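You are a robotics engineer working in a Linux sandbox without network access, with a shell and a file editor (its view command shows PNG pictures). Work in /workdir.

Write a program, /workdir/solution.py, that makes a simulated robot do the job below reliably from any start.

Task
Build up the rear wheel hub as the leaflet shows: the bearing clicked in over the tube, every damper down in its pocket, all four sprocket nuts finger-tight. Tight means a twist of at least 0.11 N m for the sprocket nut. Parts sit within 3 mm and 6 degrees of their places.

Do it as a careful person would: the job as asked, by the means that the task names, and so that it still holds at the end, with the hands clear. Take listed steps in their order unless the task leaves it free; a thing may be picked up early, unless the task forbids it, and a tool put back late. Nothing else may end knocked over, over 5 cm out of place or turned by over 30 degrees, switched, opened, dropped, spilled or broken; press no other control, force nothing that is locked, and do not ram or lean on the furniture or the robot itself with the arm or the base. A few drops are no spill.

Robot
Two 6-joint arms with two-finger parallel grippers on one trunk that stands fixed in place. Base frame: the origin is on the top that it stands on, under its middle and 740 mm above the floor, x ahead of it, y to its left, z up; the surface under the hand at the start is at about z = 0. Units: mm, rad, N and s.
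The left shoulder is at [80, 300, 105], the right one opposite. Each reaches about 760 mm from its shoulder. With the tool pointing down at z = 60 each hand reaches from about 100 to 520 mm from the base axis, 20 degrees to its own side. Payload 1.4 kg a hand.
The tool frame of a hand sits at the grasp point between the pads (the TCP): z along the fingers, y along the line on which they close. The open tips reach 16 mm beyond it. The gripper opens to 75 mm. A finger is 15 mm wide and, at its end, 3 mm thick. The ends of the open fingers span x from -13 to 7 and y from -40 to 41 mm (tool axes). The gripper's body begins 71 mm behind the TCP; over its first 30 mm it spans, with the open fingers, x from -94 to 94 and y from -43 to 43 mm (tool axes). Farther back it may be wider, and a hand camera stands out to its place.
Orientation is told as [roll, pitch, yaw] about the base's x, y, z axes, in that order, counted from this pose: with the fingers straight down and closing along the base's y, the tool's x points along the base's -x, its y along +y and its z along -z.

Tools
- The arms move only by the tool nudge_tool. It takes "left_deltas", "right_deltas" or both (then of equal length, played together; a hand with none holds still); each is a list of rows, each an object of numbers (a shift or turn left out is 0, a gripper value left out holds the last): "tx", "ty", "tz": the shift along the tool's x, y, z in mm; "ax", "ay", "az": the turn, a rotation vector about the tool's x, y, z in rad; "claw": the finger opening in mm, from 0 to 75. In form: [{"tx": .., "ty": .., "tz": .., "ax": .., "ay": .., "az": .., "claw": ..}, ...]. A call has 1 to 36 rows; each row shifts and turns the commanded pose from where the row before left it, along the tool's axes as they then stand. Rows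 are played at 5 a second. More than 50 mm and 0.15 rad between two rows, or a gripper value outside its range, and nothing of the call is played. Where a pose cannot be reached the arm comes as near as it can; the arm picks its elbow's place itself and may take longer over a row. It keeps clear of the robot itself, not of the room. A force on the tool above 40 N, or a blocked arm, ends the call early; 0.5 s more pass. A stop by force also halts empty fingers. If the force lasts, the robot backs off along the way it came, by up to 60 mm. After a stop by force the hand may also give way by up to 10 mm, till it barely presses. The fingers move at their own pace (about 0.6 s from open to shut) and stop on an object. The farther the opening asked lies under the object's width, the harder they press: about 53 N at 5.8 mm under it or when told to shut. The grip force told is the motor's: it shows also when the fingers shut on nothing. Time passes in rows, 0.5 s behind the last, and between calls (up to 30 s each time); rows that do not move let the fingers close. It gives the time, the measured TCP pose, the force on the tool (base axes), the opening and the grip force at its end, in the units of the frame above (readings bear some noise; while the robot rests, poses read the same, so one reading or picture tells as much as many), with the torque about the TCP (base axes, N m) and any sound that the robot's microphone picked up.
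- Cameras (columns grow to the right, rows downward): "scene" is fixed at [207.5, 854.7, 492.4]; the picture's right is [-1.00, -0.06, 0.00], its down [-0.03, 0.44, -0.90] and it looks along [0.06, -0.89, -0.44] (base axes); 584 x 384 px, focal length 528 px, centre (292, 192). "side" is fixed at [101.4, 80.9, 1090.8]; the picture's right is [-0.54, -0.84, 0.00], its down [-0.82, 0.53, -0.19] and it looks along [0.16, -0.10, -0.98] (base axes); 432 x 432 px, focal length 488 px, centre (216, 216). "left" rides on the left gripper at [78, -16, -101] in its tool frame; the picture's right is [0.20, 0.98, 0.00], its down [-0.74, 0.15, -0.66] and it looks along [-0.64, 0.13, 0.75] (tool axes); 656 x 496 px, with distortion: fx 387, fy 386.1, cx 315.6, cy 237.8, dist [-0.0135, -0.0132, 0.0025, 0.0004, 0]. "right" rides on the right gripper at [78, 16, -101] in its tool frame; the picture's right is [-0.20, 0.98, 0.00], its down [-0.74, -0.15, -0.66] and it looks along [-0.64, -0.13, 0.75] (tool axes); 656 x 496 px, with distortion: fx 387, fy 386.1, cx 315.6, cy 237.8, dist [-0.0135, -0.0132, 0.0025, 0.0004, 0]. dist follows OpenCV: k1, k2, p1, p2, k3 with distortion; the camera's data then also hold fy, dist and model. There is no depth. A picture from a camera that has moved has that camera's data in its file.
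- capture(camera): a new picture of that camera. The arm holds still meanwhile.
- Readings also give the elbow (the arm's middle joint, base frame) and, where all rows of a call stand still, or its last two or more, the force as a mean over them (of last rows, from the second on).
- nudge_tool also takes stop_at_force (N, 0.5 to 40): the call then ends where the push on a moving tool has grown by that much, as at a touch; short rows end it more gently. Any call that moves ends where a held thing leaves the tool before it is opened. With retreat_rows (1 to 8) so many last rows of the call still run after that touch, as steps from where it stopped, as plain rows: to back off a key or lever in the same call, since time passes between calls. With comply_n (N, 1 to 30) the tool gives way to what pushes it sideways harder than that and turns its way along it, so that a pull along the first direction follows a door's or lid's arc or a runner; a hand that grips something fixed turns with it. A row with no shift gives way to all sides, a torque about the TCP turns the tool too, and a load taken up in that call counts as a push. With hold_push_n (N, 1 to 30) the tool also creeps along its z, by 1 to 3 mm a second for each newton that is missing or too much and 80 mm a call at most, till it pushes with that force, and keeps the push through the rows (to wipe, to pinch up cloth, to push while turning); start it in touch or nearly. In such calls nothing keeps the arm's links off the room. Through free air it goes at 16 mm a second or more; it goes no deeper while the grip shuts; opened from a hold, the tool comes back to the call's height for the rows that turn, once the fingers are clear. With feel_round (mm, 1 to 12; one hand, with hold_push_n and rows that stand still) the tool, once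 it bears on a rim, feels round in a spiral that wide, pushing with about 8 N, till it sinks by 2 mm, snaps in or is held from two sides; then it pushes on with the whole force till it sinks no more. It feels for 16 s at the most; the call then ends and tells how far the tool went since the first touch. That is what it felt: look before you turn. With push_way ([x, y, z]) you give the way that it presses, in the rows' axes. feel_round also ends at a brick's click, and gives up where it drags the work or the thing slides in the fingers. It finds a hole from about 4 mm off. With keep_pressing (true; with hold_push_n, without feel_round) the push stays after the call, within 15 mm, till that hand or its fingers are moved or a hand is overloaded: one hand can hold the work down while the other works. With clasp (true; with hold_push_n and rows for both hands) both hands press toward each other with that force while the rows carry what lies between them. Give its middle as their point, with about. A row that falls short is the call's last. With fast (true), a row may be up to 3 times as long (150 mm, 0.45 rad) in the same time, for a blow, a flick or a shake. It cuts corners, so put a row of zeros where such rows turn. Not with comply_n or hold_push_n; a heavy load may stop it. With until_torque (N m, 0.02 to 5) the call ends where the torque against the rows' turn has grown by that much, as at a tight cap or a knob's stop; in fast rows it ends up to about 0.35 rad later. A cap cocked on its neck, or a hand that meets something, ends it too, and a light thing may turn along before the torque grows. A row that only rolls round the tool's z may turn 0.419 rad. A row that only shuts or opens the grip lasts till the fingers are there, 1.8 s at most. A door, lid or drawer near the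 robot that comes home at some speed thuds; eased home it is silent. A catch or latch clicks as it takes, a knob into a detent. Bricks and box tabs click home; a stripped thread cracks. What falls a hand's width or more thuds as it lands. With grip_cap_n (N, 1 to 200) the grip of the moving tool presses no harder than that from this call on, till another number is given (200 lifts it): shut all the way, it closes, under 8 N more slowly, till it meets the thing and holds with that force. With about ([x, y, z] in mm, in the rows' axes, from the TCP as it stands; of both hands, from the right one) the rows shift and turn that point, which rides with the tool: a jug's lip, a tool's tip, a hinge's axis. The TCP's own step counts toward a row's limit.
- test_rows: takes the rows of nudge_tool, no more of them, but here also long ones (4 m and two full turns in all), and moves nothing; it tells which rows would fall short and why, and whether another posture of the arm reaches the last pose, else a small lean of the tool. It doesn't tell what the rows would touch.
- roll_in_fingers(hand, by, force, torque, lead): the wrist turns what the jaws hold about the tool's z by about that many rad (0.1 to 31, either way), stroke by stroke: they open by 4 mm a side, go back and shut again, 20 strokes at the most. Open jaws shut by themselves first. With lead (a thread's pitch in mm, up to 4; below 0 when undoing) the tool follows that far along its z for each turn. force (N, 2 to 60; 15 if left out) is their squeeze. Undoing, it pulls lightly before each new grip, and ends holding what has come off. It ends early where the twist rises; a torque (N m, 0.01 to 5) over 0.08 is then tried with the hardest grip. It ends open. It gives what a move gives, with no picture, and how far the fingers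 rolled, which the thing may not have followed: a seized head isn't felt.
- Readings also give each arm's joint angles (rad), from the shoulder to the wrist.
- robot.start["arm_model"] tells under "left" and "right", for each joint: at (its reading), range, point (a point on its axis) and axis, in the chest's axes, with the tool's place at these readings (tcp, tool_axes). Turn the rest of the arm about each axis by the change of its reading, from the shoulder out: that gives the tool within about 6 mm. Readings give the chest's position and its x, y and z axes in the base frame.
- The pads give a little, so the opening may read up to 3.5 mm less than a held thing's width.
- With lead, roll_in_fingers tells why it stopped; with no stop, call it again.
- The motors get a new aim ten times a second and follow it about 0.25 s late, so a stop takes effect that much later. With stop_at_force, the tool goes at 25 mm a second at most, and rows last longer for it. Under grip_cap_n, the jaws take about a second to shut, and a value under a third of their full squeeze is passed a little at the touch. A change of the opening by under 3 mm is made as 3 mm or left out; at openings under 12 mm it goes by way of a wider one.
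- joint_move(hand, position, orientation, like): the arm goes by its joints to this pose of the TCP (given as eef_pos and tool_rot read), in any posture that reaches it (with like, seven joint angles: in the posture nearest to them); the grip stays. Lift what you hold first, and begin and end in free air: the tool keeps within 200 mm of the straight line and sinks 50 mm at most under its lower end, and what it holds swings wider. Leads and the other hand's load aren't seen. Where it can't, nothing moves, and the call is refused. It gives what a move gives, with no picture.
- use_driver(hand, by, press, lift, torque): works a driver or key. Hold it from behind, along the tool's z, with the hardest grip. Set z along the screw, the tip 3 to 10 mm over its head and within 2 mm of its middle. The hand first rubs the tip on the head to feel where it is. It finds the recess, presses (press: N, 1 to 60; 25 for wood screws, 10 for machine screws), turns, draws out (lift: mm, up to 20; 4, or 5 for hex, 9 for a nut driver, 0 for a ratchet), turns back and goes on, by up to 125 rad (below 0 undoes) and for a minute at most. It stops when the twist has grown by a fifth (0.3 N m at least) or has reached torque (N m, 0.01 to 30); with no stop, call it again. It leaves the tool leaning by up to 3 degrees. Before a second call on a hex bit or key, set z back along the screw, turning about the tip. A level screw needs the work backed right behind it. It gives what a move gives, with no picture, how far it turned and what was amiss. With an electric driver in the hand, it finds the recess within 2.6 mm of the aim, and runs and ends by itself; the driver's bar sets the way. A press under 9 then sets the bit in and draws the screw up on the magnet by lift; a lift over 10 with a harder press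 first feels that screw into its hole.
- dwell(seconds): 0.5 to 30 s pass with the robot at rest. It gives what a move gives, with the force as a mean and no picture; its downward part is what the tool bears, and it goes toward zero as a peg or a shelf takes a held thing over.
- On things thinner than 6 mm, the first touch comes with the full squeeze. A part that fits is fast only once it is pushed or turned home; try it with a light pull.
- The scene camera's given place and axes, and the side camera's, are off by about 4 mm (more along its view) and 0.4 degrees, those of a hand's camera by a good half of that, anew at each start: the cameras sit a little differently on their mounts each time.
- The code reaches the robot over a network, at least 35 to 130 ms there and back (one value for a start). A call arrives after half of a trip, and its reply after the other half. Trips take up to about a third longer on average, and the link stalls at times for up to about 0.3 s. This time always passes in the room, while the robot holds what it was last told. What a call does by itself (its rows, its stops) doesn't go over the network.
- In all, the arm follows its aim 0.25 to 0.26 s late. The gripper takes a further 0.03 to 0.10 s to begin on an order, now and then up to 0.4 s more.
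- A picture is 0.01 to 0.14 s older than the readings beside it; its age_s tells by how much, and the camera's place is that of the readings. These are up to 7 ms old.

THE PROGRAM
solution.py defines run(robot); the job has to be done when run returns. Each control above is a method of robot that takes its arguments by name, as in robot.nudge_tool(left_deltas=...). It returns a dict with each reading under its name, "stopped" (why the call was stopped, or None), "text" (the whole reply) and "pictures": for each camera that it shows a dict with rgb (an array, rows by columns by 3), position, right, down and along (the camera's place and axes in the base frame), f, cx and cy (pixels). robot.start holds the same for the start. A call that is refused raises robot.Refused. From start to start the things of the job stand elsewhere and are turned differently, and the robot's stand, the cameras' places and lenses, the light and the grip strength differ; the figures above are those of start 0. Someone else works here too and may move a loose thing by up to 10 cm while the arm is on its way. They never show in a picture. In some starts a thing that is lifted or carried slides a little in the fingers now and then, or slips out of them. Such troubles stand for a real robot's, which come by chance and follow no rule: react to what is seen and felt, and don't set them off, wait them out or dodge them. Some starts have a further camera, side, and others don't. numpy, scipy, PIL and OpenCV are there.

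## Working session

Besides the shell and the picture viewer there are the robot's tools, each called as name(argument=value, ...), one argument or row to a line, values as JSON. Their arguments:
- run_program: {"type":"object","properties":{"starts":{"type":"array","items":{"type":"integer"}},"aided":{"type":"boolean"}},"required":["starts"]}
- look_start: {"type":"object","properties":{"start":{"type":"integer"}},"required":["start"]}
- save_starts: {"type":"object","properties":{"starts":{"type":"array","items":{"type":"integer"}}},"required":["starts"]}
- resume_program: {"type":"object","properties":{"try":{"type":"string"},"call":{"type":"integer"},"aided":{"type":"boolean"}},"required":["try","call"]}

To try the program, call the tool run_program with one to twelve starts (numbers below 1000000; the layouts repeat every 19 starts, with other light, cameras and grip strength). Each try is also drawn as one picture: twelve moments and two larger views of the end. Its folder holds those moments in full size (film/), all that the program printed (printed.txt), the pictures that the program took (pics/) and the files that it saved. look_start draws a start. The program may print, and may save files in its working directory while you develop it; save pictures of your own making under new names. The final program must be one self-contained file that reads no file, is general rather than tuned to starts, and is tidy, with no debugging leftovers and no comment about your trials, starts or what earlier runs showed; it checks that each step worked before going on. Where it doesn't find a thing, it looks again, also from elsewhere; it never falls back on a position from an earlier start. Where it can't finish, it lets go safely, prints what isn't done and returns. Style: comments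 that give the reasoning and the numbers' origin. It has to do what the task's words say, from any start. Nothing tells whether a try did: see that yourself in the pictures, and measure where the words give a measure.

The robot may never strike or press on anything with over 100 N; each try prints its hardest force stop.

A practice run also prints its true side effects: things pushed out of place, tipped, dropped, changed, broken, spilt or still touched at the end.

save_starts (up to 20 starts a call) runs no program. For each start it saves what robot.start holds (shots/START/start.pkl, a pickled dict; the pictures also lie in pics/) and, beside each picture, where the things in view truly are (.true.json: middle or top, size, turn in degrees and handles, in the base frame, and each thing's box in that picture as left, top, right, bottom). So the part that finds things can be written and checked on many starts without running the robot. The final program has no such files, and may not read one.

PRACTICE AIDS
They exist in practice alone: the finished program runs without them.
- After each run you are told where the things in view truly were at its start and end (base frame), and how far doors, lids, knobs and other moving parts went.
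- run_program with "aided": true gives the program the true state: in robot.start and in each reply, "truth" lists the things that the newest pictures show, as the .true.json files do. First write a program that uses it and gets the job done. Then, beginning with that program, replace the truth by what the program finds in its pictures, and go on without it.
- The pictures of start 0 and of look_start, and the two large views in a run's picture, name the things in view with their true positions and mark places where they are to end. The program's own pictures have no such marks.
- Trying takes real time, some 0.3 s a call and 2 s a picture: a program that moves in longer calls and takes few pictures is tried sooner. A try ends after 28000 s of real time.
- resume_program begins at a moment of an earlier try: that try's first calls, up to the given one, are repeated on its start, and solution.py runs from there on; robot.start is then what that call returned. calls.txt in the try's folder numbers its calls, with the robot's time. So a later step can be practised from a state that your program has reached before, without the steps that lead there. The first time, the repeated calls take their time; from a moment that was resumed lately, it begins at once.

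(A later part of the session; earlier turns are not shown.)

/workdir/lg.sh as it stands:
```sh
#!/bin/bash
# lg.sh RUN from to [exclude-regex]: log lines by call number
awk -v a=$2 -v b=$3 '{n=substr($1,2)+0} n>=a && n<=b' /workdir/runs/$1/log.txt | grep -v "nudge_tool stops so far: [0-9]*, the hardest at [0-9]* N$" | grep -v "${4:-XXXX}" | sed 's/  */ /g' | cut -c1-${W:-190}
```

```bash
cd /workdir && W=200 ./lg.sh 039_start125 280 760 "at \[\|test_rows\|base \|nut depth\|stroke\|held nut\|tighten\|stands\|by ray" | head -110
```

```text
[282 819s] see sprocket 0.92 144.46 [ 0.01 0.09 -0.19 -1.53 -0.36 -1.28]
[286 830s] took sprocket 48.2 [-0.31 -0.06 0.01 -0.63 -0.39 0.63]
[287 834s] > nudge_tool stopped in row 6 (left hand): the held thing left the tool; the commanded pose is now the measured one
[287 834s] TROUBLE stopped in row 6 (left hand): the held thing left the tool; the commanded pose is now the measured one
[292 844s] seek ['sprocket'] left [396. 321. 247.] [('sprocket', array([371., 329., 28.]), 0)]
[292 844s] PLAN sprocket [371. 329. 28.] 0 left lean -8 cost 2.89 True [ 0. 0. 44.]
[295 852s] see sprocket 0.92 143.11 [-0.11 -0.76 -0.11 1.11 0.55 0.49]
[299 860s] took sprocket 48.1 [ 0.31 -0.11 0.18 -0.66 -0.34 0.23]
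[301 866s] wide 0.36 61 0.49 -> 0.85 192 0.7
[301 866s] held sprocket 0.85 192 0.7 [1.08 3.73 0.17 0.44 0.26 3.17] 47.5
[301 866s] onward True 1.45 [ 0. 0. 44.] 0
[304 873s] held sprocket 0.82 234 0.76 [-0.29 0.11 -0.15 0.08 -0.04 0.06] 47.5
[306 877s] held sprocket 0.88 251 0.79 [ 0.15 0.06 0.07 0.04 0.03 -0.03] 47.5
[306 877s] trim [ 0.48 -1.16 0.48]
[308 884s] held sprocket 0.85 259 0.8 [ 0.42 -1.93 -0.15 -0.63 0.1 -0.57] 47.5
[310 896s] held sprocket 0.87 261 0.82 [-0.01 -1.14 -0.15 -0.23 0.01 -0.39] 47.5
[312 901s] held sprocket 0.9 158 0.75 [ 0.03 0.34 0.06 0.31 -0.03 -0.07] 47.5
[316 912s] seated sprocket 0.84 173 0.75 high 0.14 tilt 0.3 [0.33 0.08]
[316 912s] checkpoint left5
[316 912s] PLAN nut [120. -74. 7.] 0 left lean 0 cost 3.08 True [-32. 32. 48.]
[316 913s] TROUBLE the left hand has no clear way
[317 916s] PLAN nut [120. -74. 7.] 0 left lean -4 cost 3.73 True [-32. 32. 48.]
[320 921s] see nut (64, 0.74, True, array([-0.01, 0.45, 6.76, 1.48, -1.72, -0.05]), 'z', 0.5909689894132548)
[325 927s] took nut 15.8 [ 0.09 -0.03 0.14 0.34 -0.43 -0.48]
[325 927s] TROUBLE the fingers didn't close on the nut as they should
[327 930s] PLAN nut [121. -76. 7.] 0 right lean -4 cost 3.77 True [-32. -32. 48.]
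[332 941s] see nut (83, 0.85, True, array([-0.01, -0.31, -1.16, 2.72, 4.49, -0.52]), 'z', 0.06711935368485117)
[338 947s] took nut 15.8 [-0.01 0.15 0.14 0.22 0.11 -0.8 ]
[338 947s] TROUBLE the fingers didn't close on the nut as they should
[340 949s] PLAN nut [124. -71. 6.] 0 left lean -8 cost 3.86 True [-32. 32. 48.]
[345 958s] see nut (61, 0.72, True, array([-0.2 , 0.43, -1.31, 0.5 , -7.46, 0.54]), 'z', 0.6039892327878839)
[351 964s] took nut 15.5 [-0.04 0.15 -0.15 -1.38 0.65 -0.07]
[352 966s] > nudge_tool stopped in row 5 (left hand): the held thing left the tool; the commanded pose is now the measured one
[352 966s] TROUBLE stopped in row 5 (left hand): the held thing left the tool; the commanded pose is now the measured one
[359 980s] seek ['nut'] right [ 240. -122. 244.] [('nut', array([125., -71., 7.]), 0)]
[359 981s] PLAN nut [125. -71. 7.] 0 left lean 0 cost 4.36 True [-32. 32. 48.]
[364 994s] see nut (56, 0.69, True, array([-0. , -0.18, 5.29, 1.86, -0.09, 0.19]), 'z', 0.29778393516155716)
[368 998s] took nut 13.9 [ 0.23 0.23 0.06 0.46 -0.52 0.96]
[370 1002s] onward True 1.65 [-32. 32. 48.] 0
[373 1010s] wide 0.51 32 0.59 -> 0.53 37 0.63
[375 1012s] trim [-0.35 1.04 -1.29]
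[383 1060s] turned [-0.18 -0.1 -5.58] lag 4.16
[385 1068s] pulled [-0.36 0.02 -5.22] lag -3.12
[414 1375s] > nudge_tool stopped in row 26 (left hand): the torque grew by the amount asked; the commanded pose is now the measured one
[427 1412s] checkpoint left4
[427 1413s] PLAN nut [ 284. -271. 19.] 0 right lean -4 cost 3.81 True [-32. -32. 48.]
[432 1420s] see nut (60, 0.72, True, array([-0.21, 0.09, -7.09, 2.63, 1.8 , -0.42]), 'z', 11.988569143431203)
[436 1428s] took nut 13.7 [ 0.06 0.28 -0.04 -0.46 -0.62 0.01]
[438 1433s] wide 0.45 35 0.62 -> 0.5 41 0.65
[438 1433s] onward True 2.51 [-32. -32. 48.] 0
[443 1447s] trim [-2.1 -0.92 -0.66]
[447 1471s] turned [ 0.36 0.54 -6.02] lag 2.91
[449 1477s] pulled [ 0.26 0.42 -5.75] lag -4.18
[484 1892s] > nudge_tool stopped in row 25 (right hand): the torque grew by the amount asked; the commanded pose is now the measured one
[497 1932s] checkpoint left3
[497 1932s] PLAN nut [328. -41. 18.] 0 left lean -4 cost 6.23 True [32. 32. 48.]
[502 1942s] other (0, 0.0) None
[502 1942s] see nut (0, 0.0, True, array([ 0. , 0. , 0. , -0.14, 0.22, 0.44]), 'z', 12.010705183699866)
[502 1942s] TROUBLE the nut isn't where it was
[508 1955s] seek ['nut'] right [ 265. -164. 233.] [('nut', array([329., -38., 19.]), 0)]
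[508 1955s] PLAN nut [476. -63. 20.] 0 right lean -16 cost 7.02 True [ 32. -32. 48.]
[511 1960s] board 0.89 31 [-0.62 -0.52 -0. ]
[511 1960s] see nut (63, 0.74, True, array([-0.25, -0.28, 2.08, 0.64, 3.76, -1.16]), 'z', 12.282174681183113)
[514 1964s] took nut 13.9 [-0.15 0.07 -0.23 1.04 0.4 0.45]
[516 1968s] onward True 6.1 [ 32. -32. 48.] 0
[521 1978s] trim [-3.6 1.75 2.66]
[525 2002s] turned [ 1.84 -0.13 -6.47] lag 4.25
[527 2008s] pulled [ 0.3 -0.23 -4.53] lag -2.07
[568 2354s] > nudge_tool stopped in row 11 (right hand): the torque grew by the amount asked; the commanded pose is now the measured one
[581 2397s] checkpoint left2
[581 2397s] PLAN nut [329. -38. 19.] 0 left lean -4 cost 6.01 True [32. 32. 48.]
[586 2405s] other (0, 0.0) None
[586 2405s] see nut (0, 0.0, True, array([ 0. , 0. , 0. , 0.03, -0.04, -0.09]), 'z', 12.02700431400032)
[586 2405s] TROUBLE the nut isn't where it was
[592 2416s] seek ['nut'] right [332. -95. 261.] [('nut', array([ 601., -162., 8.]), 98)]
[592 2420s] PLAN nut [ 601. -162. 8.] 98 right lean -144 cost 39.55 False [250. -80. 20.]
[595 2427s] other (0, 0.0) None
[595 2427s] see nut (0, 0.0, True, array([ 0. , 0. , 0. , 4.8 , 19.27, -0.07]), 'z', 8.948168821113725)
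[595 2427s] TROUBLE the nut isn't where it was
[599 2433s] seek ['nut'] right [379. -98. 195.] []
[604 2445s] seek ['nut'] left [410. -47. 231.] [('nut', array([ 582., -174., 8.]), 100)]
[604 2448s] PLAN nut [ 582. -174. 8.] 100 right lean -138 cost 36.97 False [150. 120. 9.]
[609 2462s] other (-21, 0.28) (-11, 0.33, 100)
[609 2462s] see nut (-21, 0.28, True, array([ 0.53, 0.93, -1.4 , 0.57, 5. , 0.07]), 'z', 9.588752610167948)
[609 2462s] TROUBLE the nut isn't where it was
[613 2468s] seek ['nut'] right [ 480. -338. 250.] []
[616 2472s] seek ['nut'] right [ 491. -166. 243.] []
[619 2479s] seek ['nut'] right [ 445. -209. 262.] []
[622 2482s] seek ['nut'] right [475. -21. 247.] []
[625 2488s] seek ['nut'] right [ 399. -249. 198.] []
[630 2500s] seek ['nut'] left [273. 419. 265.] []
[635 2511s] seek ['nut'] right [ 372. -227. 220.] []
[640 2518s] seek ['nut'] left [227. 190. 256.] []
[643 2523s] seek ['nut'] left [402. 122. 246.] []
[646 2532s] seek ['nut'] left [117. 67. 232.] []
[651 2542s] seek ['nut'] right [409. -71. 246.] []
[654 2546s] seek ['nut'] right [391. -37. 274.] [('nut', array([329., -40., 19.]), 0)]
[654 2546s] PLAN nut [329. -40. 19.] 0 left lean -4 cost 6.51 True [32. 32. 48.]
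[659 2554s] other (0, 0.0) None
[659 2554s] see nut (0, 0.0, True, array([ 0. , 0. , 0. , 0.35, -0.46, -0.97]), 'z', 12.070768288555028)
[659 2554s] TROUBLE the nut isn't where it was
[665 2565s] seek ['nut'] right [351. -85. 273.] []
[668 2570s] seek ['nut'] right [ 207. -108. 225.] []
[673 2579s] seek ['nut'] left [ 267. -124. 223.] []
[678 2587s] seek ['nut'] right [143. -61. 234.] []
[683 2601s] seek ['nut'] left [426. 247. 229.] [('nut', array([ 687., -432., 8.]), 101)]
[683 2604s] PLAN nut [ 687. -432. 8.] 101 right lean -150 cost 42.46 False [150. 120. 7.]
[688 2616s] other (-33, 0.22) (-18, 0.28, 99)
[688 2616s] see nut (-33, 0.22, True, array([ 2.75, 1.27, -9.22, -6.29, -5.75, -0.52]), 'z', 8.932042077271904)
[688 2616s] TROUBLE the nut isn't where it was
```

```bash
cd /workdir && for d in runs/03[5689]_start*; do echo "== $d"; grep -a "PLAN sprocket\|took sprocket\|held sprocket\|left the tool; the c\|see sprocket" $d/log.txt | grep -av TROUBLE | sed 's/  */ /g' | awk '/held sprocket/{n++; if(n>2) next} /PLAN/{n=0} {print}' | cut -c1-120; done 2>/dev/null | head -150
```

```text
== runs/035_start38
== runs/035_start40
== runs/035_start41
[264 850s] PLAN sprocket [391. 331. 29.] 0 left lean -4 cost 2.6 True [ 0. 0. 44.]
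[267 857s] see sprocket 0.94 143.54 [ 0.05 0.02 -0.15 -0.37 -1.27 -0.21]
[271 863s] took sprocket 48.0 [-0.08 0.04 0.11 -0.31 0.51 0.05]
[273 869s] held sprocket 0.91 271 0.82 [-0.08 4.16 -0.1 0.3 0.26 4.03] 47.2
[276 877s] held sprocket 0.89 285 0.84 [-0.04 0.06 -0.03 0.02 0. 0.11] 47.2
== runs/035_start47
[91 527s] > nudge_tool heard: thud / stopped in row 6 (left hand): the held thing left the tool; the commanded pose is n
[260 845s] PLAN sprocket [388. 287. 29.] 0 left lean -8 cost 2.7 True [ 0. 0. 44.]
[263 849s] see sprocket 0.93 143.93 [-0.02 0.01 -0.2 0.19 -1.82 0.07]
[269 858s] took sprocket 48.8 [ 0.53 -0. 0.06 0.28 1.99 -0.31]
[271 863s] held sprocket 0.92 231 0.78 [ 1.49 4.69 -0.46 0.28 0.22 4.04] 47.9
[274 870s] held sprocket 0.87 253 0.82 [0.13 0. 0.11 0.03 0.02 0.21] 47.9
== runs/035_start49
== runs/036_start42
== runs/036_start44
[461 1384s] PLAN sprocket [407. 318. 29.] 0 left lean -8 cost 2.87 True [ 0. 0. 44.]
[466 1391s] see sprocket 0.94 146.1 [ 0.08 0.07 -0.16 -0.72 0.41 -1.07]
[472 1401s] took sprocket 47.9 [-0.02 -0.03 0.02 0.08 -1.22 0.49]
[474 1407s] held sprocket 0.88 263 0.8 [-0.05 3.18 -0.57 -0.16 0.27 2.69] 47.2
[477 1416s] held sprocket 0.86 262 0.8 [ 0.07 0. -0.08 0.16 -0.01 -0.06] 47.2
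== runs/036_start48
== runs/036_start56
[407 1786s] PLAN sprocket [405. 328. 29.] 0 left lean -8 cost 2.85 True [ 0. 0. 44.]
[410 1792s] see sprocket 0.96 146.3 [ 0.08 -0.04 -0.06 1.22 0.07 -0.32]
[418 1804s] took sprocket 47.9 [-0.08 0.08 0.13 0.7 -0.77 -0.13]
[420 1809s] held sprocket 0.93 267 0.84 [-0.01 3.3 -0.14 0.26 0.3 3.6 ] 47.3
[423 1817s] held sprocket 0.86 245 0.8 [-0.02 -0. -0.03 -0.01 0.05 0.14] 47.3
== runs/036_start57
[277 905s] PLAN sprocket [403. 282. 29.] 0 left lean -8 cost 3.03 True [ 0. 0. 44.]
[280 911s] see sprocket 0.95 146.05 [ 0.02 0.1 -0.12 0.1 -1.79 -0.77]
[284 920s] took sprocket 47.8 [ 0.09 0.11 -0.01 -0.1 -0.23 0.43]
[286 925s] held sprocket 0.75 231 0.77 [0.67 2.91 0.08 0.21 0.08 1.97] 47.3
[289 932s] held sprocket 0.86 258 0.81 [-0.27 0.11 -0.1 -0.27 0.1 0.49] 47.3
[432 1741s] > nudge_tool stopped in row 11 (left hand): the held thing left the tool; the commanded pose is now the meas
== runs/038_start77
[249 610s] PLAN sprocket [388. 334. 29.] 0 left lean -4 cost 2.61 True [ 0. 0. 44.]
[252 618s] see sprocket 0.87 134.27 [-0.01 0.03 -0.15 -1.28 -0.22 -1.44]
[256 627s] took sprocket 48.4 [-0.38 0.47 0.06 0.28 -0.55 0.28]
[258 632s] held sprocket 0.87 259 0.8 [-0.29 5.81 -0.33 -0.23 0.18 4.98] 47.4
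[261 639s] held sprocket 0.85 289 0.85 [ 0.17 -0.07 0.04 0.11 0.05 0.09] 47.3
== runs/038_start80
[288 765s] PLAN sprocket [391. 188. 29.] 0 left lean -8 cost 3.83 True [ 0. 0. 44.]
[293 771s] see sprocket 0.93 140.94 [ 0.14 0.07 0.06 -1.43 -1.47 0.76]
[300 782s] took sprocket 49.1 [ 0.3 0.03 0.22 -0.73 0.94 -0.3 ]
[302 788s] held sprocket 0.89 255 0.81 [ 0.33 5.43 -0.18 -0.5 0.19 3.69] 48.0
[305 794s] held sprocket 0.9 283 0.85 [-0.03 0.04 -0.02 0.05 -0.01 0.04] 48.0
[670 2875s] > nudge_tool stopped in row 10 (right hand): the held thing left the tool; the commanded pose is now the mea
== runs/038_start82
[79 258s] > nudge_tool stopped in row 6 (right hand): the held thing left the tool; the commanded pose is now the measur
[268 654s] PLAN sprocket [405. 319. 29.] 0 left lean -8 cost 2.86 True [ 0. 0. 44.]
[271 659s] see sprocket 0.95 144.6 [ 0.05 0.06 -0.15 -0.65 0.01 -0.83]
[277 668s] took sprocket 48.5 [-0.67 0.02 -0.23 0.68 -1.14 0.08]
[279 673s] held sprocket 0.92 287 0.85 [-0.86 4.07 0.3 -0.56 0.21 3.85] 47.8
[281 678s] > nudge_tool stopped in row 16 (left hand): the held thing left the tool; the commanded pose is now the measu
== runs/038_start83
[281 730s] PLAN sprocket [390. 279. 29.] 0 left lean -8 cost 2.8 True [ 0. 0. 44.]
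[284 734s] see sprocket 0.94 144.46 [-0. -0.03 -0.15 -1.47 -1.39 -0.1 ]
[288 743s] took sprocket 47.3 [ 0.03 -0.01 0. -0.3 0.67 0.81]
[290 748s] held sprocket 0.9 207 0.73 [ 0.3 0.61 0.23 -0.29 0.17 0.46] 47.3
[293 754s] held sprocket 0.85 213 0.74 [-0.18 0.04 -0.11 0.01 0.02 0.16] 47.3
== runs/038_start86
[255 637s] PLAN sprocket [386. 430. 29.] 0 left lean -4 cost 2.51 True [ 0. 0. 44.]
[258 642s] see sprocket 0.92 142.69 [ 0.01 -0.01 -0.01 -0.7 -1.01 -0.61]
[262 651s] took sprocket 48.4 [-0.27 0.09 -0.02 0.12 -1.41 0.2 ]
[264 656s] held sprocket 0.88 221 0.74 [-0.78 6.08 -0.11 0.69 0.24 5.09] 47.7
[267 664s] held sprocket 0.86 250 0.78 [ 0.23 0.03 0.04 0.1 -0.03 0.04] 47.7
== runs/038_start94
[315 889s] PLAN sprocket [405. 328. 29.] 0 left lean -8 cost 2.85 True [ 0. 0. 44.]
[318 895s] see sprocket 0.95 146.94 [ 0.1 0.01 -0.07 -0.03 -0.16 -0.12]
[321 903s] took sprocket 47.9 [-0.29 -0.08 0.08 0.25 -0.62 -0.15]
[323 909s] held sprocket 0.9 269 0.83 [ 0.24 3.18 -0.41 0.22 0.34 2.67] 47.4
[326 917s] held sprocket 0.87 257 0.81 [0.12 0.04 0.03 0.04 0.05 0.05] 47.2
== runs/039_start119
[415 1155s] PLAN sprocket [389. 278. 29.] 0 left lean -8 cost 2.74 True [ 0. 0. 44.]
[418 1160s] see sprocket 0.92 134.44 [-0.08 0.03 -0.15 0.04 -1. -0.21]
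[424 1169s] took sprocket 48.3 [ 0.04 -0.04 0.19 0.08 0.08 -0.04]
[426 1176s] held sprocket 0.92 255 0.8 [ 0.72 3.56 -0.33 -0.11 0.25 3.15] 47.6
[428 1181s] > nudge_tool stopped in row 8 (left hand): the held thing left the tool; the commanded pose is now the measu
[436 1209s] PLAN sprocket [366. 163. 18.] 0 left lean -4 cost 2.88 True [ 0. 0. 44.]
[439 1219s] see sprocket 0.92 143.06 [ 0.56 0.1 -0.01 -1.32 1.67 -2.17]
[446 1238s] took sprocket 48.3 [-0.23 0. -0.43 -1.28 -1.27 0.37]
[448 1245s] held sprocket 0.91 270 0.82 [-0.37 5.99 -0.03 1.33 0.31 4.62] 47.4
[451 1254s] held sprocket 0.83 263 0.8 [0.07 0.04 0.02 0.08 0.01 0.05] 47.3
== runs/039_start120
[253 745s] PLAN sprocket [407. 320. 29.] 0 left lean -8 cost 2.85 True [ 0. 0. 44.]
[256 749s] see sprocket 0.86 133.78 [ 0.08 0.04 -0.4 -0.53 -0.57 -0.92]
[260 756s] took sprocket 47.7 [-0.22 0.35 -0.25 -0.65 0.12 1.42]
[262 761s] held sprocket 0.83 224 0.75 [ 0.1 2.57 -0.32 0.09 0.29 1.34] 47.4
[265 769s] held sprocket 0.75 217 0.74 [ 0.02 -0.1 -0.03 0.07 0.02 0.18] 47.4
== runs/039_start121
[295 859s] PLAN sprocket [391. 281. 29.] 0 left lean -8 cost 2.78 True [ 0. 0. 44.]
[298 864s] see sprocket 0.91 137.16 [-0.02 0.04 -0.19 -0.32 -1.2 0.03]
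[304 874s] took sprocket 49.0 [ 0.31 -0.33 -0.25 0.27 1.43 -0.21]
[306 880s] held sprocket 0.84 184 0.7 [1.11 4.83 0.22 0.51 0.12 4.24] 47.8
[309 887s] held sprocket 0.83 195 0.71 [ 0.25 0.35 -0.05 0.37 0.09 0.29] 47.8
== runs/039_start124
[334 940s] PLAN sprocket [385. 431. 29.] 0 left lean -4 cost 2.5 True [ 0. 0. 44.]
[337 944s] see sprocket 0.91 141.31 [-0.02 -0. -0.08 -0.65 -0.47 -0.83]
[341 951s] took sprocket 49.3 [-0.35 -0. -0.09 0.31 -1.42 -1.01]
[343 956s] held sprocket 0.91 253 0.81 [-0.57 8.6 -0.08 0.38 0.34 6.94] 47.9
[346 964s] held sprocket 0.85 274 0.83 [-0.05 0.36 0.1 0.31 -0.1 0.26] 47.9
== runs/039_start125
[279 814s] PLAN sprocket [395. 329. 29.] 0 left lean -4 cost 2.7 True [ 0. 0. 44.]
[282 819s] see sprocket 0.92 144.46 [ 0.01 0.09 -0.19 -1.53 -0.36 -1.28]
[286 830s] took sprocket 48.2 [-0.31 -0.06 0.01 -0.63 -0.39 0.63]
[287 834s] > nudge_tool stopped in row 6 (left hand): the held thing left the tool; the commanded pose is now the measur
[292 844s] PLAN sprocket [371. 329. 28.] 0 left lean -8 cost 2.89 True [ 0. 0. 44.]
[295 852s] see sprocket 0.92 143.11 [-0.11 -0.76 -0.11 1.11 0.55 0.49]
[299 860s] took sprocket 48.1 [ 0.31 -0.11 0.18 -0.66 -0.34 0.23]
[301 866s] held sprocket 0.85 192 0.7 [1.08 3.73 0.17 0.44 0.26 3.17] 47.5
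[304 873s] held sprocket 0.82 234 0.76 [-0.29 0.11 -0.15 0.08 -0.04 0.06] 47.5
[352 966s] > nudge_tool stopped in row 5 (left hand): the held thing left the tool; the commanded pose is now the measur
== runs/039_start126
[261 757s] PLAN sprocket [386. 343. 29.] 0 left lean -4 cost 2.53 True [ 0. 0. 44.]
[264 763s] see sprocket 0.84 129.87 [ 0.02 0.05 -0.16 -1.02 -1.13 -1.02]
[268 769s] took sprocket 47.6 [-0.01 -0.05 0.25 -0.01 0.28 1.66]
[270 774s] held sprocket 0.87 259 0.8 [-0.44 2.59 -0.29 -0.67 0.19 2.55] 47.1
[273 782s] held sprocket 0.83 270 0.81 [0.09 0.02 0.07 0.23 0.04 0.05] 47.1
== runs/039_start128
[316 949s] PLAN sprocket [400. 322. 29.] 0 left lean -8 cost 2.79 True [ 0. 0. 44.]
[319 954s] see sprocket 0.89 135.03 [-0.02 0.05 -0.38 -3.44 -2.81 -1.8 ]
[324 962s] took sprocket 49.0 [-0.35 -0. -0.11 -0.03 -1.83 0.03]
[325 965s] > nudge_tool stopped in row 6 (left hand): the held thing left the tool; the commanded pose is now the measur
[330 972s] PLAN sprocket [398. 319. 28.] 0 left lean -8 cost 3.4 True [ 0. 0. 44.]
[333 978s] see sprocket 0.89 101.35 [ 0.01 0.27 -0.23 -0.57 -1.23 -0.75]
[336 986s] took sprocket 47.8 [-0.38 -0.1 0.16 -1.09 -0.09 0.68]
[338 991s] held sprocket 0.86 360 0.81 [ 0.03 0.76 -0.22 -0.5 0.14 -0.21] 47.8
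[341 997s] held sprocket 0.71 326 0.78 [-0.01 -1.27 -0.35 0.59 -0.2 1.64] 47.3
== runs/039_start129
[252 730s] PLAN sprocket [379. 234. 29.] 0 left lean -8 cost 2.73 True [ 0. 0. 44.]
[255 734s] see sprocket 0.94 140.5 [ 0. 0.05 -0.07 -0.09 -1.4 0.36]
[260 742s] took sprocket 48.4 [-0.02 -0.4 0. 0.34 0.27 -0.07]
[262 747s] held sprocket 0.93 211 0.73 [ 0.58 3.78 -0.06 0.05 0.2 2.73] 47.8
[265 753s] held sprocket 0.9 243 0.78 [ 0.04 0.08 0.03 0.06 -0.04 0.04] 47.8
== runs/039_start130
[97 479s] > nudge_tool stopped in row 5 (right hand): the held thing left the tool; the commanded pose is now the measur
[286 877s] PLAN sprocket [343. 230. 29.] 0 left lean -8 cost 2.76 True [ 0. 0. 44.]
[289 882s] see sprocket 0.94 136.97 [ 0.04 -0.06 -0.18 -0.17 -1.26 1.01]
[295 893s] took sprocket 47.5 [ 0.1 -0.05 0.07 -0.59 0.59 0.95]
[297 899s] held sprocket 0.88 213 0.73 [ 0.14 1.79 0.11 -0.46 0.2 1.28] 47.2
[300 907s] held sprocket 0.84 243 0.78 [-0.13 -0.05 0.02 -0.05 -0. 0.29] 47.2
== runs/039_start132
[288 861s] PLAN sprocket [406. 328. 29.] 0 left lean -8 cost 2.86 True [ 0. 0. 44.]
[291 868s] see sprocket 0.93 142.58 [ 0.06 0.01 -0.11 0.53 0.63 -0.63]
[297 878s] took sprocket 48.4 [-0.22 -0.01 0.02 0.87 -0.46 -0.38]
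[299 885s] held sprocket 0.89 259 0.81 [-0.37 4.16 -0.44 -0.21 0.33 3.43] 47.7
[302 894s] held sprocket 0.86 280 0.83 [0.05 0.16 0.03 0.13 0.04 0.16] 47.7
```

```bash
cd /workdir && wc -l src/*.py && cat src/80_job.py
```

```text
   150 src/10_frames.py
   366 src/20_vision.py
   200 src/30_things.py
   272 src/40_arm.py
   178 src/50_landmarks.py
   298 src/55_parts.py
    91 src/60_room.py
   267 src/65_plans.py
   302 src/70_hands.py
   477 src/80_job.py
  2601 total
# ---------------------------------------------------------------- the job

ORDER = [TUBE, BEARING] + 4 * [DAMPER] + [CARRIER, SPROCKET] + 4 * [NUT] + [COLLAR]  # as the leaflet numbers them
PITCH = 1.25  # of the M8 studs
NUT_CLEAR, NUT_LIGHT = 23.0, 10.5  # openings: 4 mm off its corners, and some 20 N on its flats


class Job(Eyes):
    def __init__(self, robot):
        super().__init__(robot)
        self.planner, self.to_do, self.plan = Planner(self.room, self.arms), list(ORDER), None

    def build(self):
        self.survey(ORDER)
        note("save", self, "survey")
        self.go_on()

    def go_on(self):
        while self.to_do:
            self.mount(self.to_do[0])
            self.to_do.pop(0)
            note("save", self, "left%d" % len(self.to_do))

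    def mount(self, kind):
        """Gets one part from the table into its place. After a trouble it goes on from wherever the part then is."""
        self.plan, troubled, failures = None, False, 0
        self.planner.failures, self.planner.daring = Counter(), 0.0
        for arm in self.arms:
            arm.barred = []
        for _ in range(16):
            try:
                if troubled:
                    self.recover()
                troubled = False
                if not (self.plan and (self.plan.arm.held or self.plan.part in self.room.assembly)):
                    self.plan, failures = self.choose(kind), 0
                    self.take(self.plan)
                if self.plan.arm.held:
                    self.plan = self.onward(self.plan, failures > 2)
                    if not self.plan.seats:
                        self.put_down(self.plan)
                        continue
                    (self.start_nut if kind is NUT else self.insert)(self.plan)
                (self.screw if kind is NUT else self.secure)(self.plan)
                return
            except Trouble as trouble:
                note("TROUBLE", trouble)
                troubled, failures = True, failures + 1
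                if self.plan:
                    self.planner.failures[self.plan.arm, self.plan.grip] += 1
        raise Stuck("the %s won't get into its place" % kind.name)

    def recover(self):
        """Gets the hands clear, finds out whether they still hold anything, and seeks what was lost."""
        for arm in self.arms:
            if np.abs(arm.goal - own(arm, PARK)).max() < 0.05 and not arm.held:
                continue
            if arm.held in self.room.assembly:
                # A nut that has been turned on its stud would take the carrier along.
                self.let_go(arm, NUT_CLEAR)
            elif arm.held:
                arm.set_claw(0)
                if arm.opening < 0.55 * self.plan.grip.width:
                    arm.held.pose = arm.tool @ arm.hold
                    self.lost.append(arm.held)
                    self.room.things.remove(arm.held)
                    arm.held = None
            elif arm.reply[arm.name + "_gripper_force"] > 5:
                arm.set_claw(arm.opening + 10)
            arm.back_off(shift(z=25) @ arm.wanted if arm.held else arm.wanted @ shift(z=-25))
        while self.lost:
            self.seek([self.lost[-1].kind], self.lost[-1].middle)
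            self.lost.pop()

    def give_up(self):
        """Puts down what a hand holds."""
        try:
            self.lost.clear()
            self.recover()
            if self.plan and self.plan.arm.held:
                self.put_down(self.onward(self.plan, True))
        except Trouble as trouble:
            print("could not put the part down:", trouble)

    def finish(self):
        for arm in self.arms:
            try:
                self.park(arm)
            except Trouble as trouble:
                print("could not park:", trouble)

    # ---- choosing

    def choose(self, kind):
        room = self.room
        if not room.loose(kind):
            self.seek([kind])
        if not room.loose(kind):
            # It may have been taken for a part of another kind.
            room.things, self.ghosts = room.besides(*room.loose(*RESTS)), []
            self.seek([one for one in self.to_do if one in RESTS or one is kind])
        if not room.loose(kind):
            raise Stuck("no %s is to be found" % kind.name)
        plan = cheapest(filter(None, (self.planner.direct(part) for part in room.loose(kind))))
        # Beyond this cost a plan is at a joint's limit or within 2 mm of something.
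        if not plan or plan.cost > 11:
            plan = cheapest(filter(None, [plan] + [self.planner.relayed(part) for part in room.loose(kind)]))
        if not plan:
            part = room.loose(kind)[0]
            if self.planner.daring > 2:
                self.ghosts.append(part)
                self.lose(part, "can't be reached")
            # The arm is soft, and a finger that grazes something by 2 mm slides past it.
            self.planner.daring += 0.7
            self.see_part(part, self.look_out(part.middle[None], np.ones(1), room.besides(part)))
            raise Trouble("the %s lies awkwardly" % kind.name)
        note("PLAN", kind.name, plan.part.middle.round(), int(tilt_of(plan.part.pose) / DEG), plan.arm.name, "lean", round(plan.grip.lean / DEG), "cost", float(plan.cost), plan.seats, apply(plan.end, kind.middle).round())
        return plan

    def onward(self, plan, anew):
        """The plan for the part as the fingers really hold it. anew: it is to be put down and taken again."""
        arm, part, grip = plan.arm, plan.part, plan.grip
        held = plan.ending(0.0, plan.origin, False)  # back where it came from, unless there is a better place
        held.grip = grip.as_held(arm.hold)
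        cost, mouth = self.planner.seating(arm, held.grip, part) if plan.seats and not anew else (np.inf, None)
        if np.isfinite(cost):
            plan = held.ending(cost, mouth, True)
        else:
            self.planner.failures[arm, grip] += plan.seats
            plan = self.planner.putting(part, [held]) or held
        plan.grip = grip
        note("  onward", plan.seats, float(cost), apply(plan.end, part.kind.middle).round(), int(tilt_of(plan.end) / DEG))
        return plan

    # ---- taking and putting down

    def take(self, plan):
        arm, grip, part = plan.arm, plan.grip, plan.part
        part.pose = part.pose @ plan.symmetry
        for _ in range(3):
            tool = part.pose @ grip.tool
            hover = arm.joints_for(tool @ shift(z=-HOVER))
            self.travel(arm, hover, OPEN if self.room.clearance(arm, hover, OPEN) > 5 else grip.opening)
            self.see_part(part, arm.look())
            # Each look moves the part by up to a millimetre, which mustn't undo a tight plan.
            if not np.isfinite(self.planner.taking(arm, grip, part.pose[None], part, 1.2)[0]):
                raise Trouble("the %s lies otherwise than it seemed" % part.kind.name)
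            change = difference(part.pose @ grip.tool, tool)
            if np.linalg.norm(change[:3]) < 15 * DEG and np.linalg.norm(change[3:]) < 10:
                break
        tool = part.pose @ grip.tool
        path = arm.line(tool @ shift(z=-HOVER / 2))
        arm.play(np.vstack([path, path[-1], path[-1]]), {0: grip.opening})
        arm.settle()
        arm.glide(tool, 5.0)
        arm.settle()
        hold, plan.origin = inverse(arm.tool) @ part.pose, part.pose
        arm.set_claw(0)
        note("  took", part.kind.name, arm.opening, difference(arm.tool, tool) * [57, 57, 57, 1, 1, 1])
        if arm.opening < 3:
            self.ghosts.append(part)
            self.lose(part, "wasn't between the fingers")
        # The pads give by up to 3.5 mm; a nut held by its corners is 2 mm wider.
        if not -5 < arm.opening - grip.width < 3:
            raise Trouble("the fingers didn't close on the %s as they should" % part.kind.name)
        # Closing centres the part between the fingers.
        arm.held, arm.hold = part, shift(y=place(inverse(grip.tool))[1] - place(hold)[1]) @ hold
        for each in self.arms:
            each.heard_click = False
        arm.back_off(shift(z=10) @ tool @ shift(z=12 - HOVER))
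        self.see_held(plan, arm.look(), 1.0)

    def let_go(self, arm, opening):
        arm.held.pose, arm.held = arm.tool @ arm.hold, None
        arm.set_claw(opening)

    def put_down(self, plan):
        arm, part = plan.arm, plan.part
        tool = plan.end @ inverse(arm.hold)
        self.travel(arm, arm.joints_for(shift(z=25) @ tool))
        arm.glide(shift(z=9) @ tool, 8.0)
        arm.take_up_lag()
        # Heights are known to about 2 mm here, and the arm is soft.
        arm.glide(shift(z=-2.5) @ tool, 4.0)
        self.let_go(arm, plan.grip.opening)
        level = apply(plan.end, part.kind.points)[:, 2].min()
        attitude = turn(Z, yaw_of(plan.end)) if tilt_of(plan.end) < 50 * DEG else turn(rotvec(plan.end))
        part.pose = set_on(part.kind, attitude, *apply(plan.end, part.kind.middle)[:2], level)
        part.flat, part.level = True, part.pose[2, 3]
        arm.back_off(tool @ shift(z=-HOVER))

    # ---- getting a part into its seat

    def tool_over(self, plan, height):
        """The tool's pose that holds the part so high over its mouth."""
        return self.room.base.pose @ shift(z=height) @ plan.end @ inverse(plan.arm.hold)

    def approach(self, plan):
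        """Brings the held part to 3 mm over its mouth, by pictures that show both."""
        arm = plan.arm
        self.travel(arm, lifted(arm.joints_for(self.tool_over(plan, OVER_MOUTH)), 0.05))
        for heights in ([OVER_MOUTH, 3.0], None):
            view = arm.look()
            self.see_held(plan, view)
            self.see_base(view)
            arm.take_up_lag()
            if heights:
                arm.play(np.vstack([arm.line(self.tool_over(plan, heights[0])), arm.joints_for(self.tool_over(plan, heights[1]))]))
        note("  trim", arm.trim[3:])

    def peck(self, arm, last, aim, depth):
        """Lifts the part off the last aim, if any, and lowers it to depth below a new one."""
        rise = [] if last is None else [arm.line(shift(z=7) @ last, 5.0), arm.joints_for(shift(z=7) @ aim)]
        arm.play(np.vstack(rise + [arm.joints_for(shift(z=np.r_[3, 3, np.linspace(0.5, -depth, 4)]) @ aim)]))

    def offset(self, plan, view):
        """The step from the mouth to the held part's foot, while that may be touching."""
        foot = shift(*plan.part.kind.middle[:2])
        base = self.fit_base(view, FLEX * plan.arm.lag)
        return difference(view.tool @ plan.arm.hold @ foot, base @ plan.end @ foot)

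    def standing(self, plan, least):
        """That step, from a new picture. least: how deep a part must seem to be to count as having entered."""
        arm, kind, view = plan.arm, plan.part.kind, plan.arm.look()
        self.see_held(plan, view)
        step = self.offset(plan, view)
        if arm.lag > 2 and kind in (TUBE, BEARING, COLLAR, NUT) and -step[5] < min(least, 8):
            # The picture tells a small part's distance to 2 mm only. But one that is held up stands on the mouth or its chamfer.
            note("   by ray", step[5])
            step[3:] += arm.raise_hold(np.clip(step[5], 0 if kind is NUT else -0.7, 0) - step[5])
        note("   stands", step * [57, 57, 57, 1, 1, 1], "lag", float(arm.lag), arm.reply[arm.name + "_contact_force"])
        if tilt_of(inverse(self.room.base.pose @ plan.end) @ arm.wanted @ arm.hold) > 4.5 * DEG:
            raise Trouble("the %s has tipped in the fingers" % kind.name)
        return step

    def turn_held(self, arm, angles, sink=0.0):
        """Turns the held part about its upright middle line, as far as the joints allow."""
        axis = apply(arm.wanted @ arm.hold, arm.held.kind.middle)
        path = arm.joints_for(shift(z=-sink) @ about(axis, turn(Z, angles)) @ arm.wanted)
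        able = joint_room(path) > 0.02
        arm.play(path[able] if able.any() else arm.goal[None])

    def corrected(self, plan, aim, step):
        """The next aim. A fifth of the miss is left, since part of it is chance."""
        kind = plan.part.kind
        yaw = -0.7 * step[2] if kind in (DAMPER, CARRIER, SPROCKET) else 0.0
        rise = self.tool_over(plan, 0)[2, 3] - aim[2, 3]
        return shift(*-0.8 * step[3:5], rise) @ about(apply(aim @ plan.arm.hold, kind.middle), turn(Z, yaw)) @ aim

    def insert(self, plan):
        """Each move ends up to a millimetre off, more than most seats allow. So it pecks, looks and corrects."""
        arm, seat = plan.arm, plan.seat
        twist = seat.twist * np.array([1, 2, 3, 2, 1, 0, -1, -2, -3, -2, -1, 0]) / 3
        self.approach(plan)
        last, aim = None, self.tool_over(plan, 0)
        for _ in range(8):
            for stage, (depth, least) in enumerate(seat.stages):
                if stage:
                    arm.glide(shift(z=-depth) @ aim, 3.0)
                else:
                    self.peck(arm, last, aim, depth)
                step = self.standing(plan, least)
                if -step[5] < least and np.linalg.norm(step[3:5]) < 2.2:
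                    # Turned to and fro on a rim, a part rolls toward the hole's middle.
                    self.turn_held(arm, twist)
                    step = self.standing(plan, least)
                if -step[5] < least:
                    break
            else:
                self.room.assembly.append(plan.part)
                self.let_go(arm, plan.grip.width + 7)
                self.withdraw(arm, seat.entry + OVER_MOUTH)
                return
            last, aim = aim, self.corrected(plan, aim, step)
        raise Trouble("the %s doesn't go in" % plan.part.kind.name)

    def withdraw(self, arm, height):
        arm.back_off(shift(z=height) @ arm.wanted)
        arm.play(arm.filled([lifted(arm.goal, 0.08)] * 3), {0: OPEN})

    # ---- getting it home

    def secure(self, plan):
        """Makes sure that the part has gone home."""
        plan.part.pose = self.room.base.pose @ shift(z=-plan.seat.depth) @ plan.end
        # Black parts, and the tube deep in its bore, show too badly in their seats.
        (self.secure_by_feel if plan.part.kind in (TUBE, DAMPER, COLLAR) else self.secure_by_sight)(plan)
        self.take_as_home(plan)

    def secure_by_feel(self, plan):
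        high = plan.seat.depth - plan.seat.enough
        for beyond in (8, 12, 15):
            high = self.press(plan, high, beyond)
            if high < -5:
                self.room.assembly.remove(plan.part)
                self.lose(plan.part, "isn't in its seat")
            if high < 1.8:
                return
        raise Stuck("the %s is stuck short of its place" % plan.part.kind.name)

    def secure_by_sight(self, plan):
        part, felt = plan.part, None
        for presses in range(3):
            high, tilt = self.see_seated(plan)
            if part.kind is BEARING:
                # Before its click it stands 2.2 mm high, so without the sound the picture must be clear about it.
                clicked = any(arm.heard_click for arm in self.arms)
                home = clicked and (high or 0) < 2.5 or presses > 0 and high is not None and high < 0.6
            else:
                home = high is not None and high < 1.8 and tilt < 3.5 * DEG or felt is not None and abs(felt) < 1.8
            if home:
                return
            if presses == 2 or high is not None and tilt > 7 * DEG:
                break
            felt = self.press(plan, plan.seat.depth - plan.seat.enough if high is None else high, 21 if part.kind is BEARING else 8)
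        self.room.assembly.remove(part)
        part.flat = False
        raise Trouble("the %s is stuck short of its place" % part.kind.name)

    def take_as_home(self, plan):
        room, part, below = self.room, plan.part, self.room.base
        part.pose = below.pose @ shift(z=-plan.seat.depth) @ plan.end
        if part.kind is CARRIER:
            room.base, part.level = part, below.level + place(plan.end)[2] - plan.seat.depth
        elif part.kind is SPROCKET:
            room.things.remove(part)
            room.assembly.remove(part)
            below.kind = WHEEL

    def press(self, plan, high, beyond):
        """Pushes on a part's top with the fingertips. Returns how far above home they find it.

        high: how far above home it may stand. beyond: by how many mm the command may pass the tips; each adds 1.7 N.
        """
        way = self.planner.pressing(plan)
        if not way:
            raise Trouble("the %s can't be pressed" % plan.part.kind.name)
        arm, tool, over = way.arm, way.end @ way.grip.tool, max(high, 0) + 6
        self.planner.failures[arm, way.grip] += 1
        self.travel(arm, lifted(arm.joints_for(shift(z=over) @ self.room.base.pose @ tool), 0.04), way.grip.opening)
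        arm.glide(shift(z=over) @ self.room.base.pose @ tool, 6.0)
        self.see_base(arm.look())
        arm.take_up_lag()
        aim = self.room.base.pose @ tool
        arm.play(arm.joints_for(shift(z=[over, over]) @ aim))
        depth = min(beyond, 12) - max(high, 0)
        while True:
            arm.glide(shift(z=-depth) @ aim, 3.0)
            note("  press", float(depth), float(arm.lag), arm.reply[arm.name + "_contact_force"], arm.heard_click)
            if arm.heard_click or depth > beyond - 1 or arm.lag > beyond:
                break
            depth = min(depth + (3 if arm.lag > 4 else 8), beyond)
        view = arm.look()
        # The tips touch some 0.8 mm before their outline does.
        high = place(view.tool)[2] - place(self.fit_base(view, FLEX * arm.lag) @ tool)[2] - 0.8
        note("  felt", float(high), way.arm.name, round(way.grip.lean / DEG))
        self.withdraw(arm, depth + over)
        return high

    # ---- the nuts

    def start_nut(self, plan):
        """Stands the nut on its stud, where it drops by 4 mm if it is well centred, and starts its thread."""
        arm, seat = plan.arm, plan.seat
        self.approach(plan)
        last, aim = None, self.tool_over(plan, 0)
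        for _ in range(14):
            self.peck(arm, last, aim, seat.entry)
            step = self.standing(plan, seat.enough)
            if -step[5] > seat.enough or np.linalg.norm(step[3:5]) < 1.5:
                if self.thread_takes(plan):
                    return self.let_go(arm, NUT_CLEAR)
                # So it stood on top of the stud, however deep it seemed.
                step[3:] += arm.raise_hold(-step[5])
            last, aim = aim, self.corrected(plan, aim, step)
        raise Trouble("the nut doesn't take the thread")

    def thread_takes(self, plan):
        """Turns the nut under a push of some 8 N, and tells whether it then stays down under a pull of 12 N."""
        arm = plan.arm
        self.room.assembly.append(plan.part)
        self.turn_held(arm, -np.arange(1, 16) * 7 * DEG, np.clip(5 - arm.lag, 0, 3))
        before = self.offset(plan, arm.look())
        note("   turned", before[3:], "lag", float(arm.lag))
        arm.glide(shift(z=arm.lag + 7.5) @ arm.wanted, 4.0)
        after = self.offset(plan, arm.look())
        note("   pulled", after[3:], "lag", float(arm.lag))
        # The arm's give and friction take 3 mm of the pull's 7.5; a nut in its thread rises by about 1.
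        if after[5] - before[5] < 2.4 and after[5] < -1.5:
            arm.glide(shift(z=-5.5) @ arm.wanted, 4.0)
            return True
        self.room.assembly.remove(plan.part)
        return False

    def screw(self, plan):
        """Runs the nut down in strokes, fast while it is well above the sprocket, and tightens it."""
        arm, grip, seat, nut = plan.arm, plan.grip, plan.seat, plan.part
        depth = np.clip(place(self.room.base.pose @ plan.end)[2] - place(nut.pose)[2], 2.5, seat.depth)
        onto = self.room.base.pose @ shift(z=-depth) @ plan.end @ grip.tool
        if np.linalg.norm(place(onto) - place(arm.wanted)) > 14:
            self.travel(arm, lifted(arm.joints_for(shift(z=16) @ onto), 0.03), NUT_CLEAR + 3)
            depth = self.nut_depth(plan, depth)
            if depth is None:
                self.room.assembly.remove(nut)
                self.lose(nut, "has come off its stud")
            onto = self.room.base.pose @ shift(z=-depth) @ plan.end @ grip.tool
            arm.glide(shift(z=14) @ onto)
            arm.settle()
            arm.glide(onto, 4.0)
        arm.trim, free, gain = np.zeros(6), 0.04, 0.0
        for _ in range(22):
            seen = self.nut_depth(plan, depth + gain)
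            stalled = gain > 0 and seen is not None and seen - depth < 0.3 * gain
            depth = depth + gain if seen is None else seen
            nut.pose = self.room.base.pose @ shift(z=-depth) @ plan.end
            here = nut.pose @ turn(Z, yaw_of(inverse(nut.pose) @ arm.wanted @ inverse(grip.tool)))
            able = able_turns(arm, grip, here, (0, -1), 0.035)
            back, fore = (np.cumprod(way).sum() * TURN_STEPS[1] for way in (able[:0:-1], able[1:]))
            if back + fore < 45 * DEG:
                raise Trouble("there is no room to turn the nut")
            # A light grip that meets the seat slips over the nut's corners; only a full one can tighten it.
            fast = depth < seat.depth - 0.7 and not stalled

            def turned(angles, lead, sink=0.0):
                return arm.joints_for(here @ shift(z=-sink - lead * (angles + back) / (2 * np.pi)) @ turn(Z, -angles) @ grip.tool)

            backs = np.linspace(0, -back, int(back / 0.4) + 2)[1:]
            # Two rows pass before the fingers close, since the hand swings some millimetres wide and comes to rest late.
            arm.play(np.vstack([arm.goal, turned(np.r_[backs, [-back] * 3], 0)]), {0: NUT_CLEAR, len(backs) + 3: NUT_LIGHT * fast}, fast=True)
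            if arm.opening < (NUT_LIGHT + 0.6 if fast else 7):
                raise Trouble("the fingers have missed the nut")
            fores = np.linspace(-back, fore, int((back + fore) / (0.4 if fast else 0.12)) + 2)[1:]
            options = {"fast": True, "until_torque": 0.3} if fast else {"until_torque": 0.15}
            gain = PITCH * (back + fore) / (2 * np.pi)
            # One that stays at the top of its stud hasn't found the thread, and gets a push.
            if arm.play(turned(np.r_[fores, fore], PITCH, 4.0 * (stalled and depth < 7)), **options):
                free = np.clip(arm.twist, 0.02, 0.07) if fast else free
                note("  stroke", round(back / DEG), round(fore / DEG), fast, arm.opening, arm.twist)
            elif self.tighten(plan, free):
                depth = self.nut_depth(plan, seat.depth - 1)
                arm.set_claw(NUT_CLEAR)
                if depth is not None and depth < seat.depth - 1.5:
                    raise Trouble("the nut jams on its stud")
                nut.pose = self.room.base.pose @ shift(z=-seat.depth) @ plan.end
                return self.withdraw(arm, 16)
        raise Trouble("the nut doesn't come tight")

    def tighten(self, plan, free):
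        """Goes on in small steps, and tells whether the nut is tight. free: the twist that is read while it spins.

        The task asks for 0.11 N m. The wheel starts to turn along on its mat at about 0.3 N m.
        """
        arm, start, opening = plan.arm, self.fit_base(plan.arm.look()), plan.arm.opening
        for _ in range(7):
            axis = place(arm.wanted @ inverse(plan.grip.tool))
            path = arm.joints_for(about(axis, turn(Z, [-0.06, -0.06])) @ arm.wanted)
            if joint_room(path).min() < 0.0:
                return False
            arm.play(path)
            twist, along = arm.twist - free, -yaw_of(inverse(start) @ self.fit_base(arm.look()))
            note("  tighten", arm.twist, "free", free, "along", float(along / DEG), arm.opening)
            # A nut that forces the full grip apart, or drags the wheel round, won't take much more.
            if twist > 0.22 or twist > 0.14 and (arm.opening > opening + 0.6 or along > 3 * DEG):
                return True
            if along > 6 * DEG:
                break
        return False


def run(robot):
    job = Job(robot)
    try:
        job.build()
    except (Stuck, Trouble) as trouble:
        job.give_up()
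        print("stopped: %s. Not done: %s." % (trouble, ", ".join(kind.name for kind in job.to_do)))
    job.finish()
```

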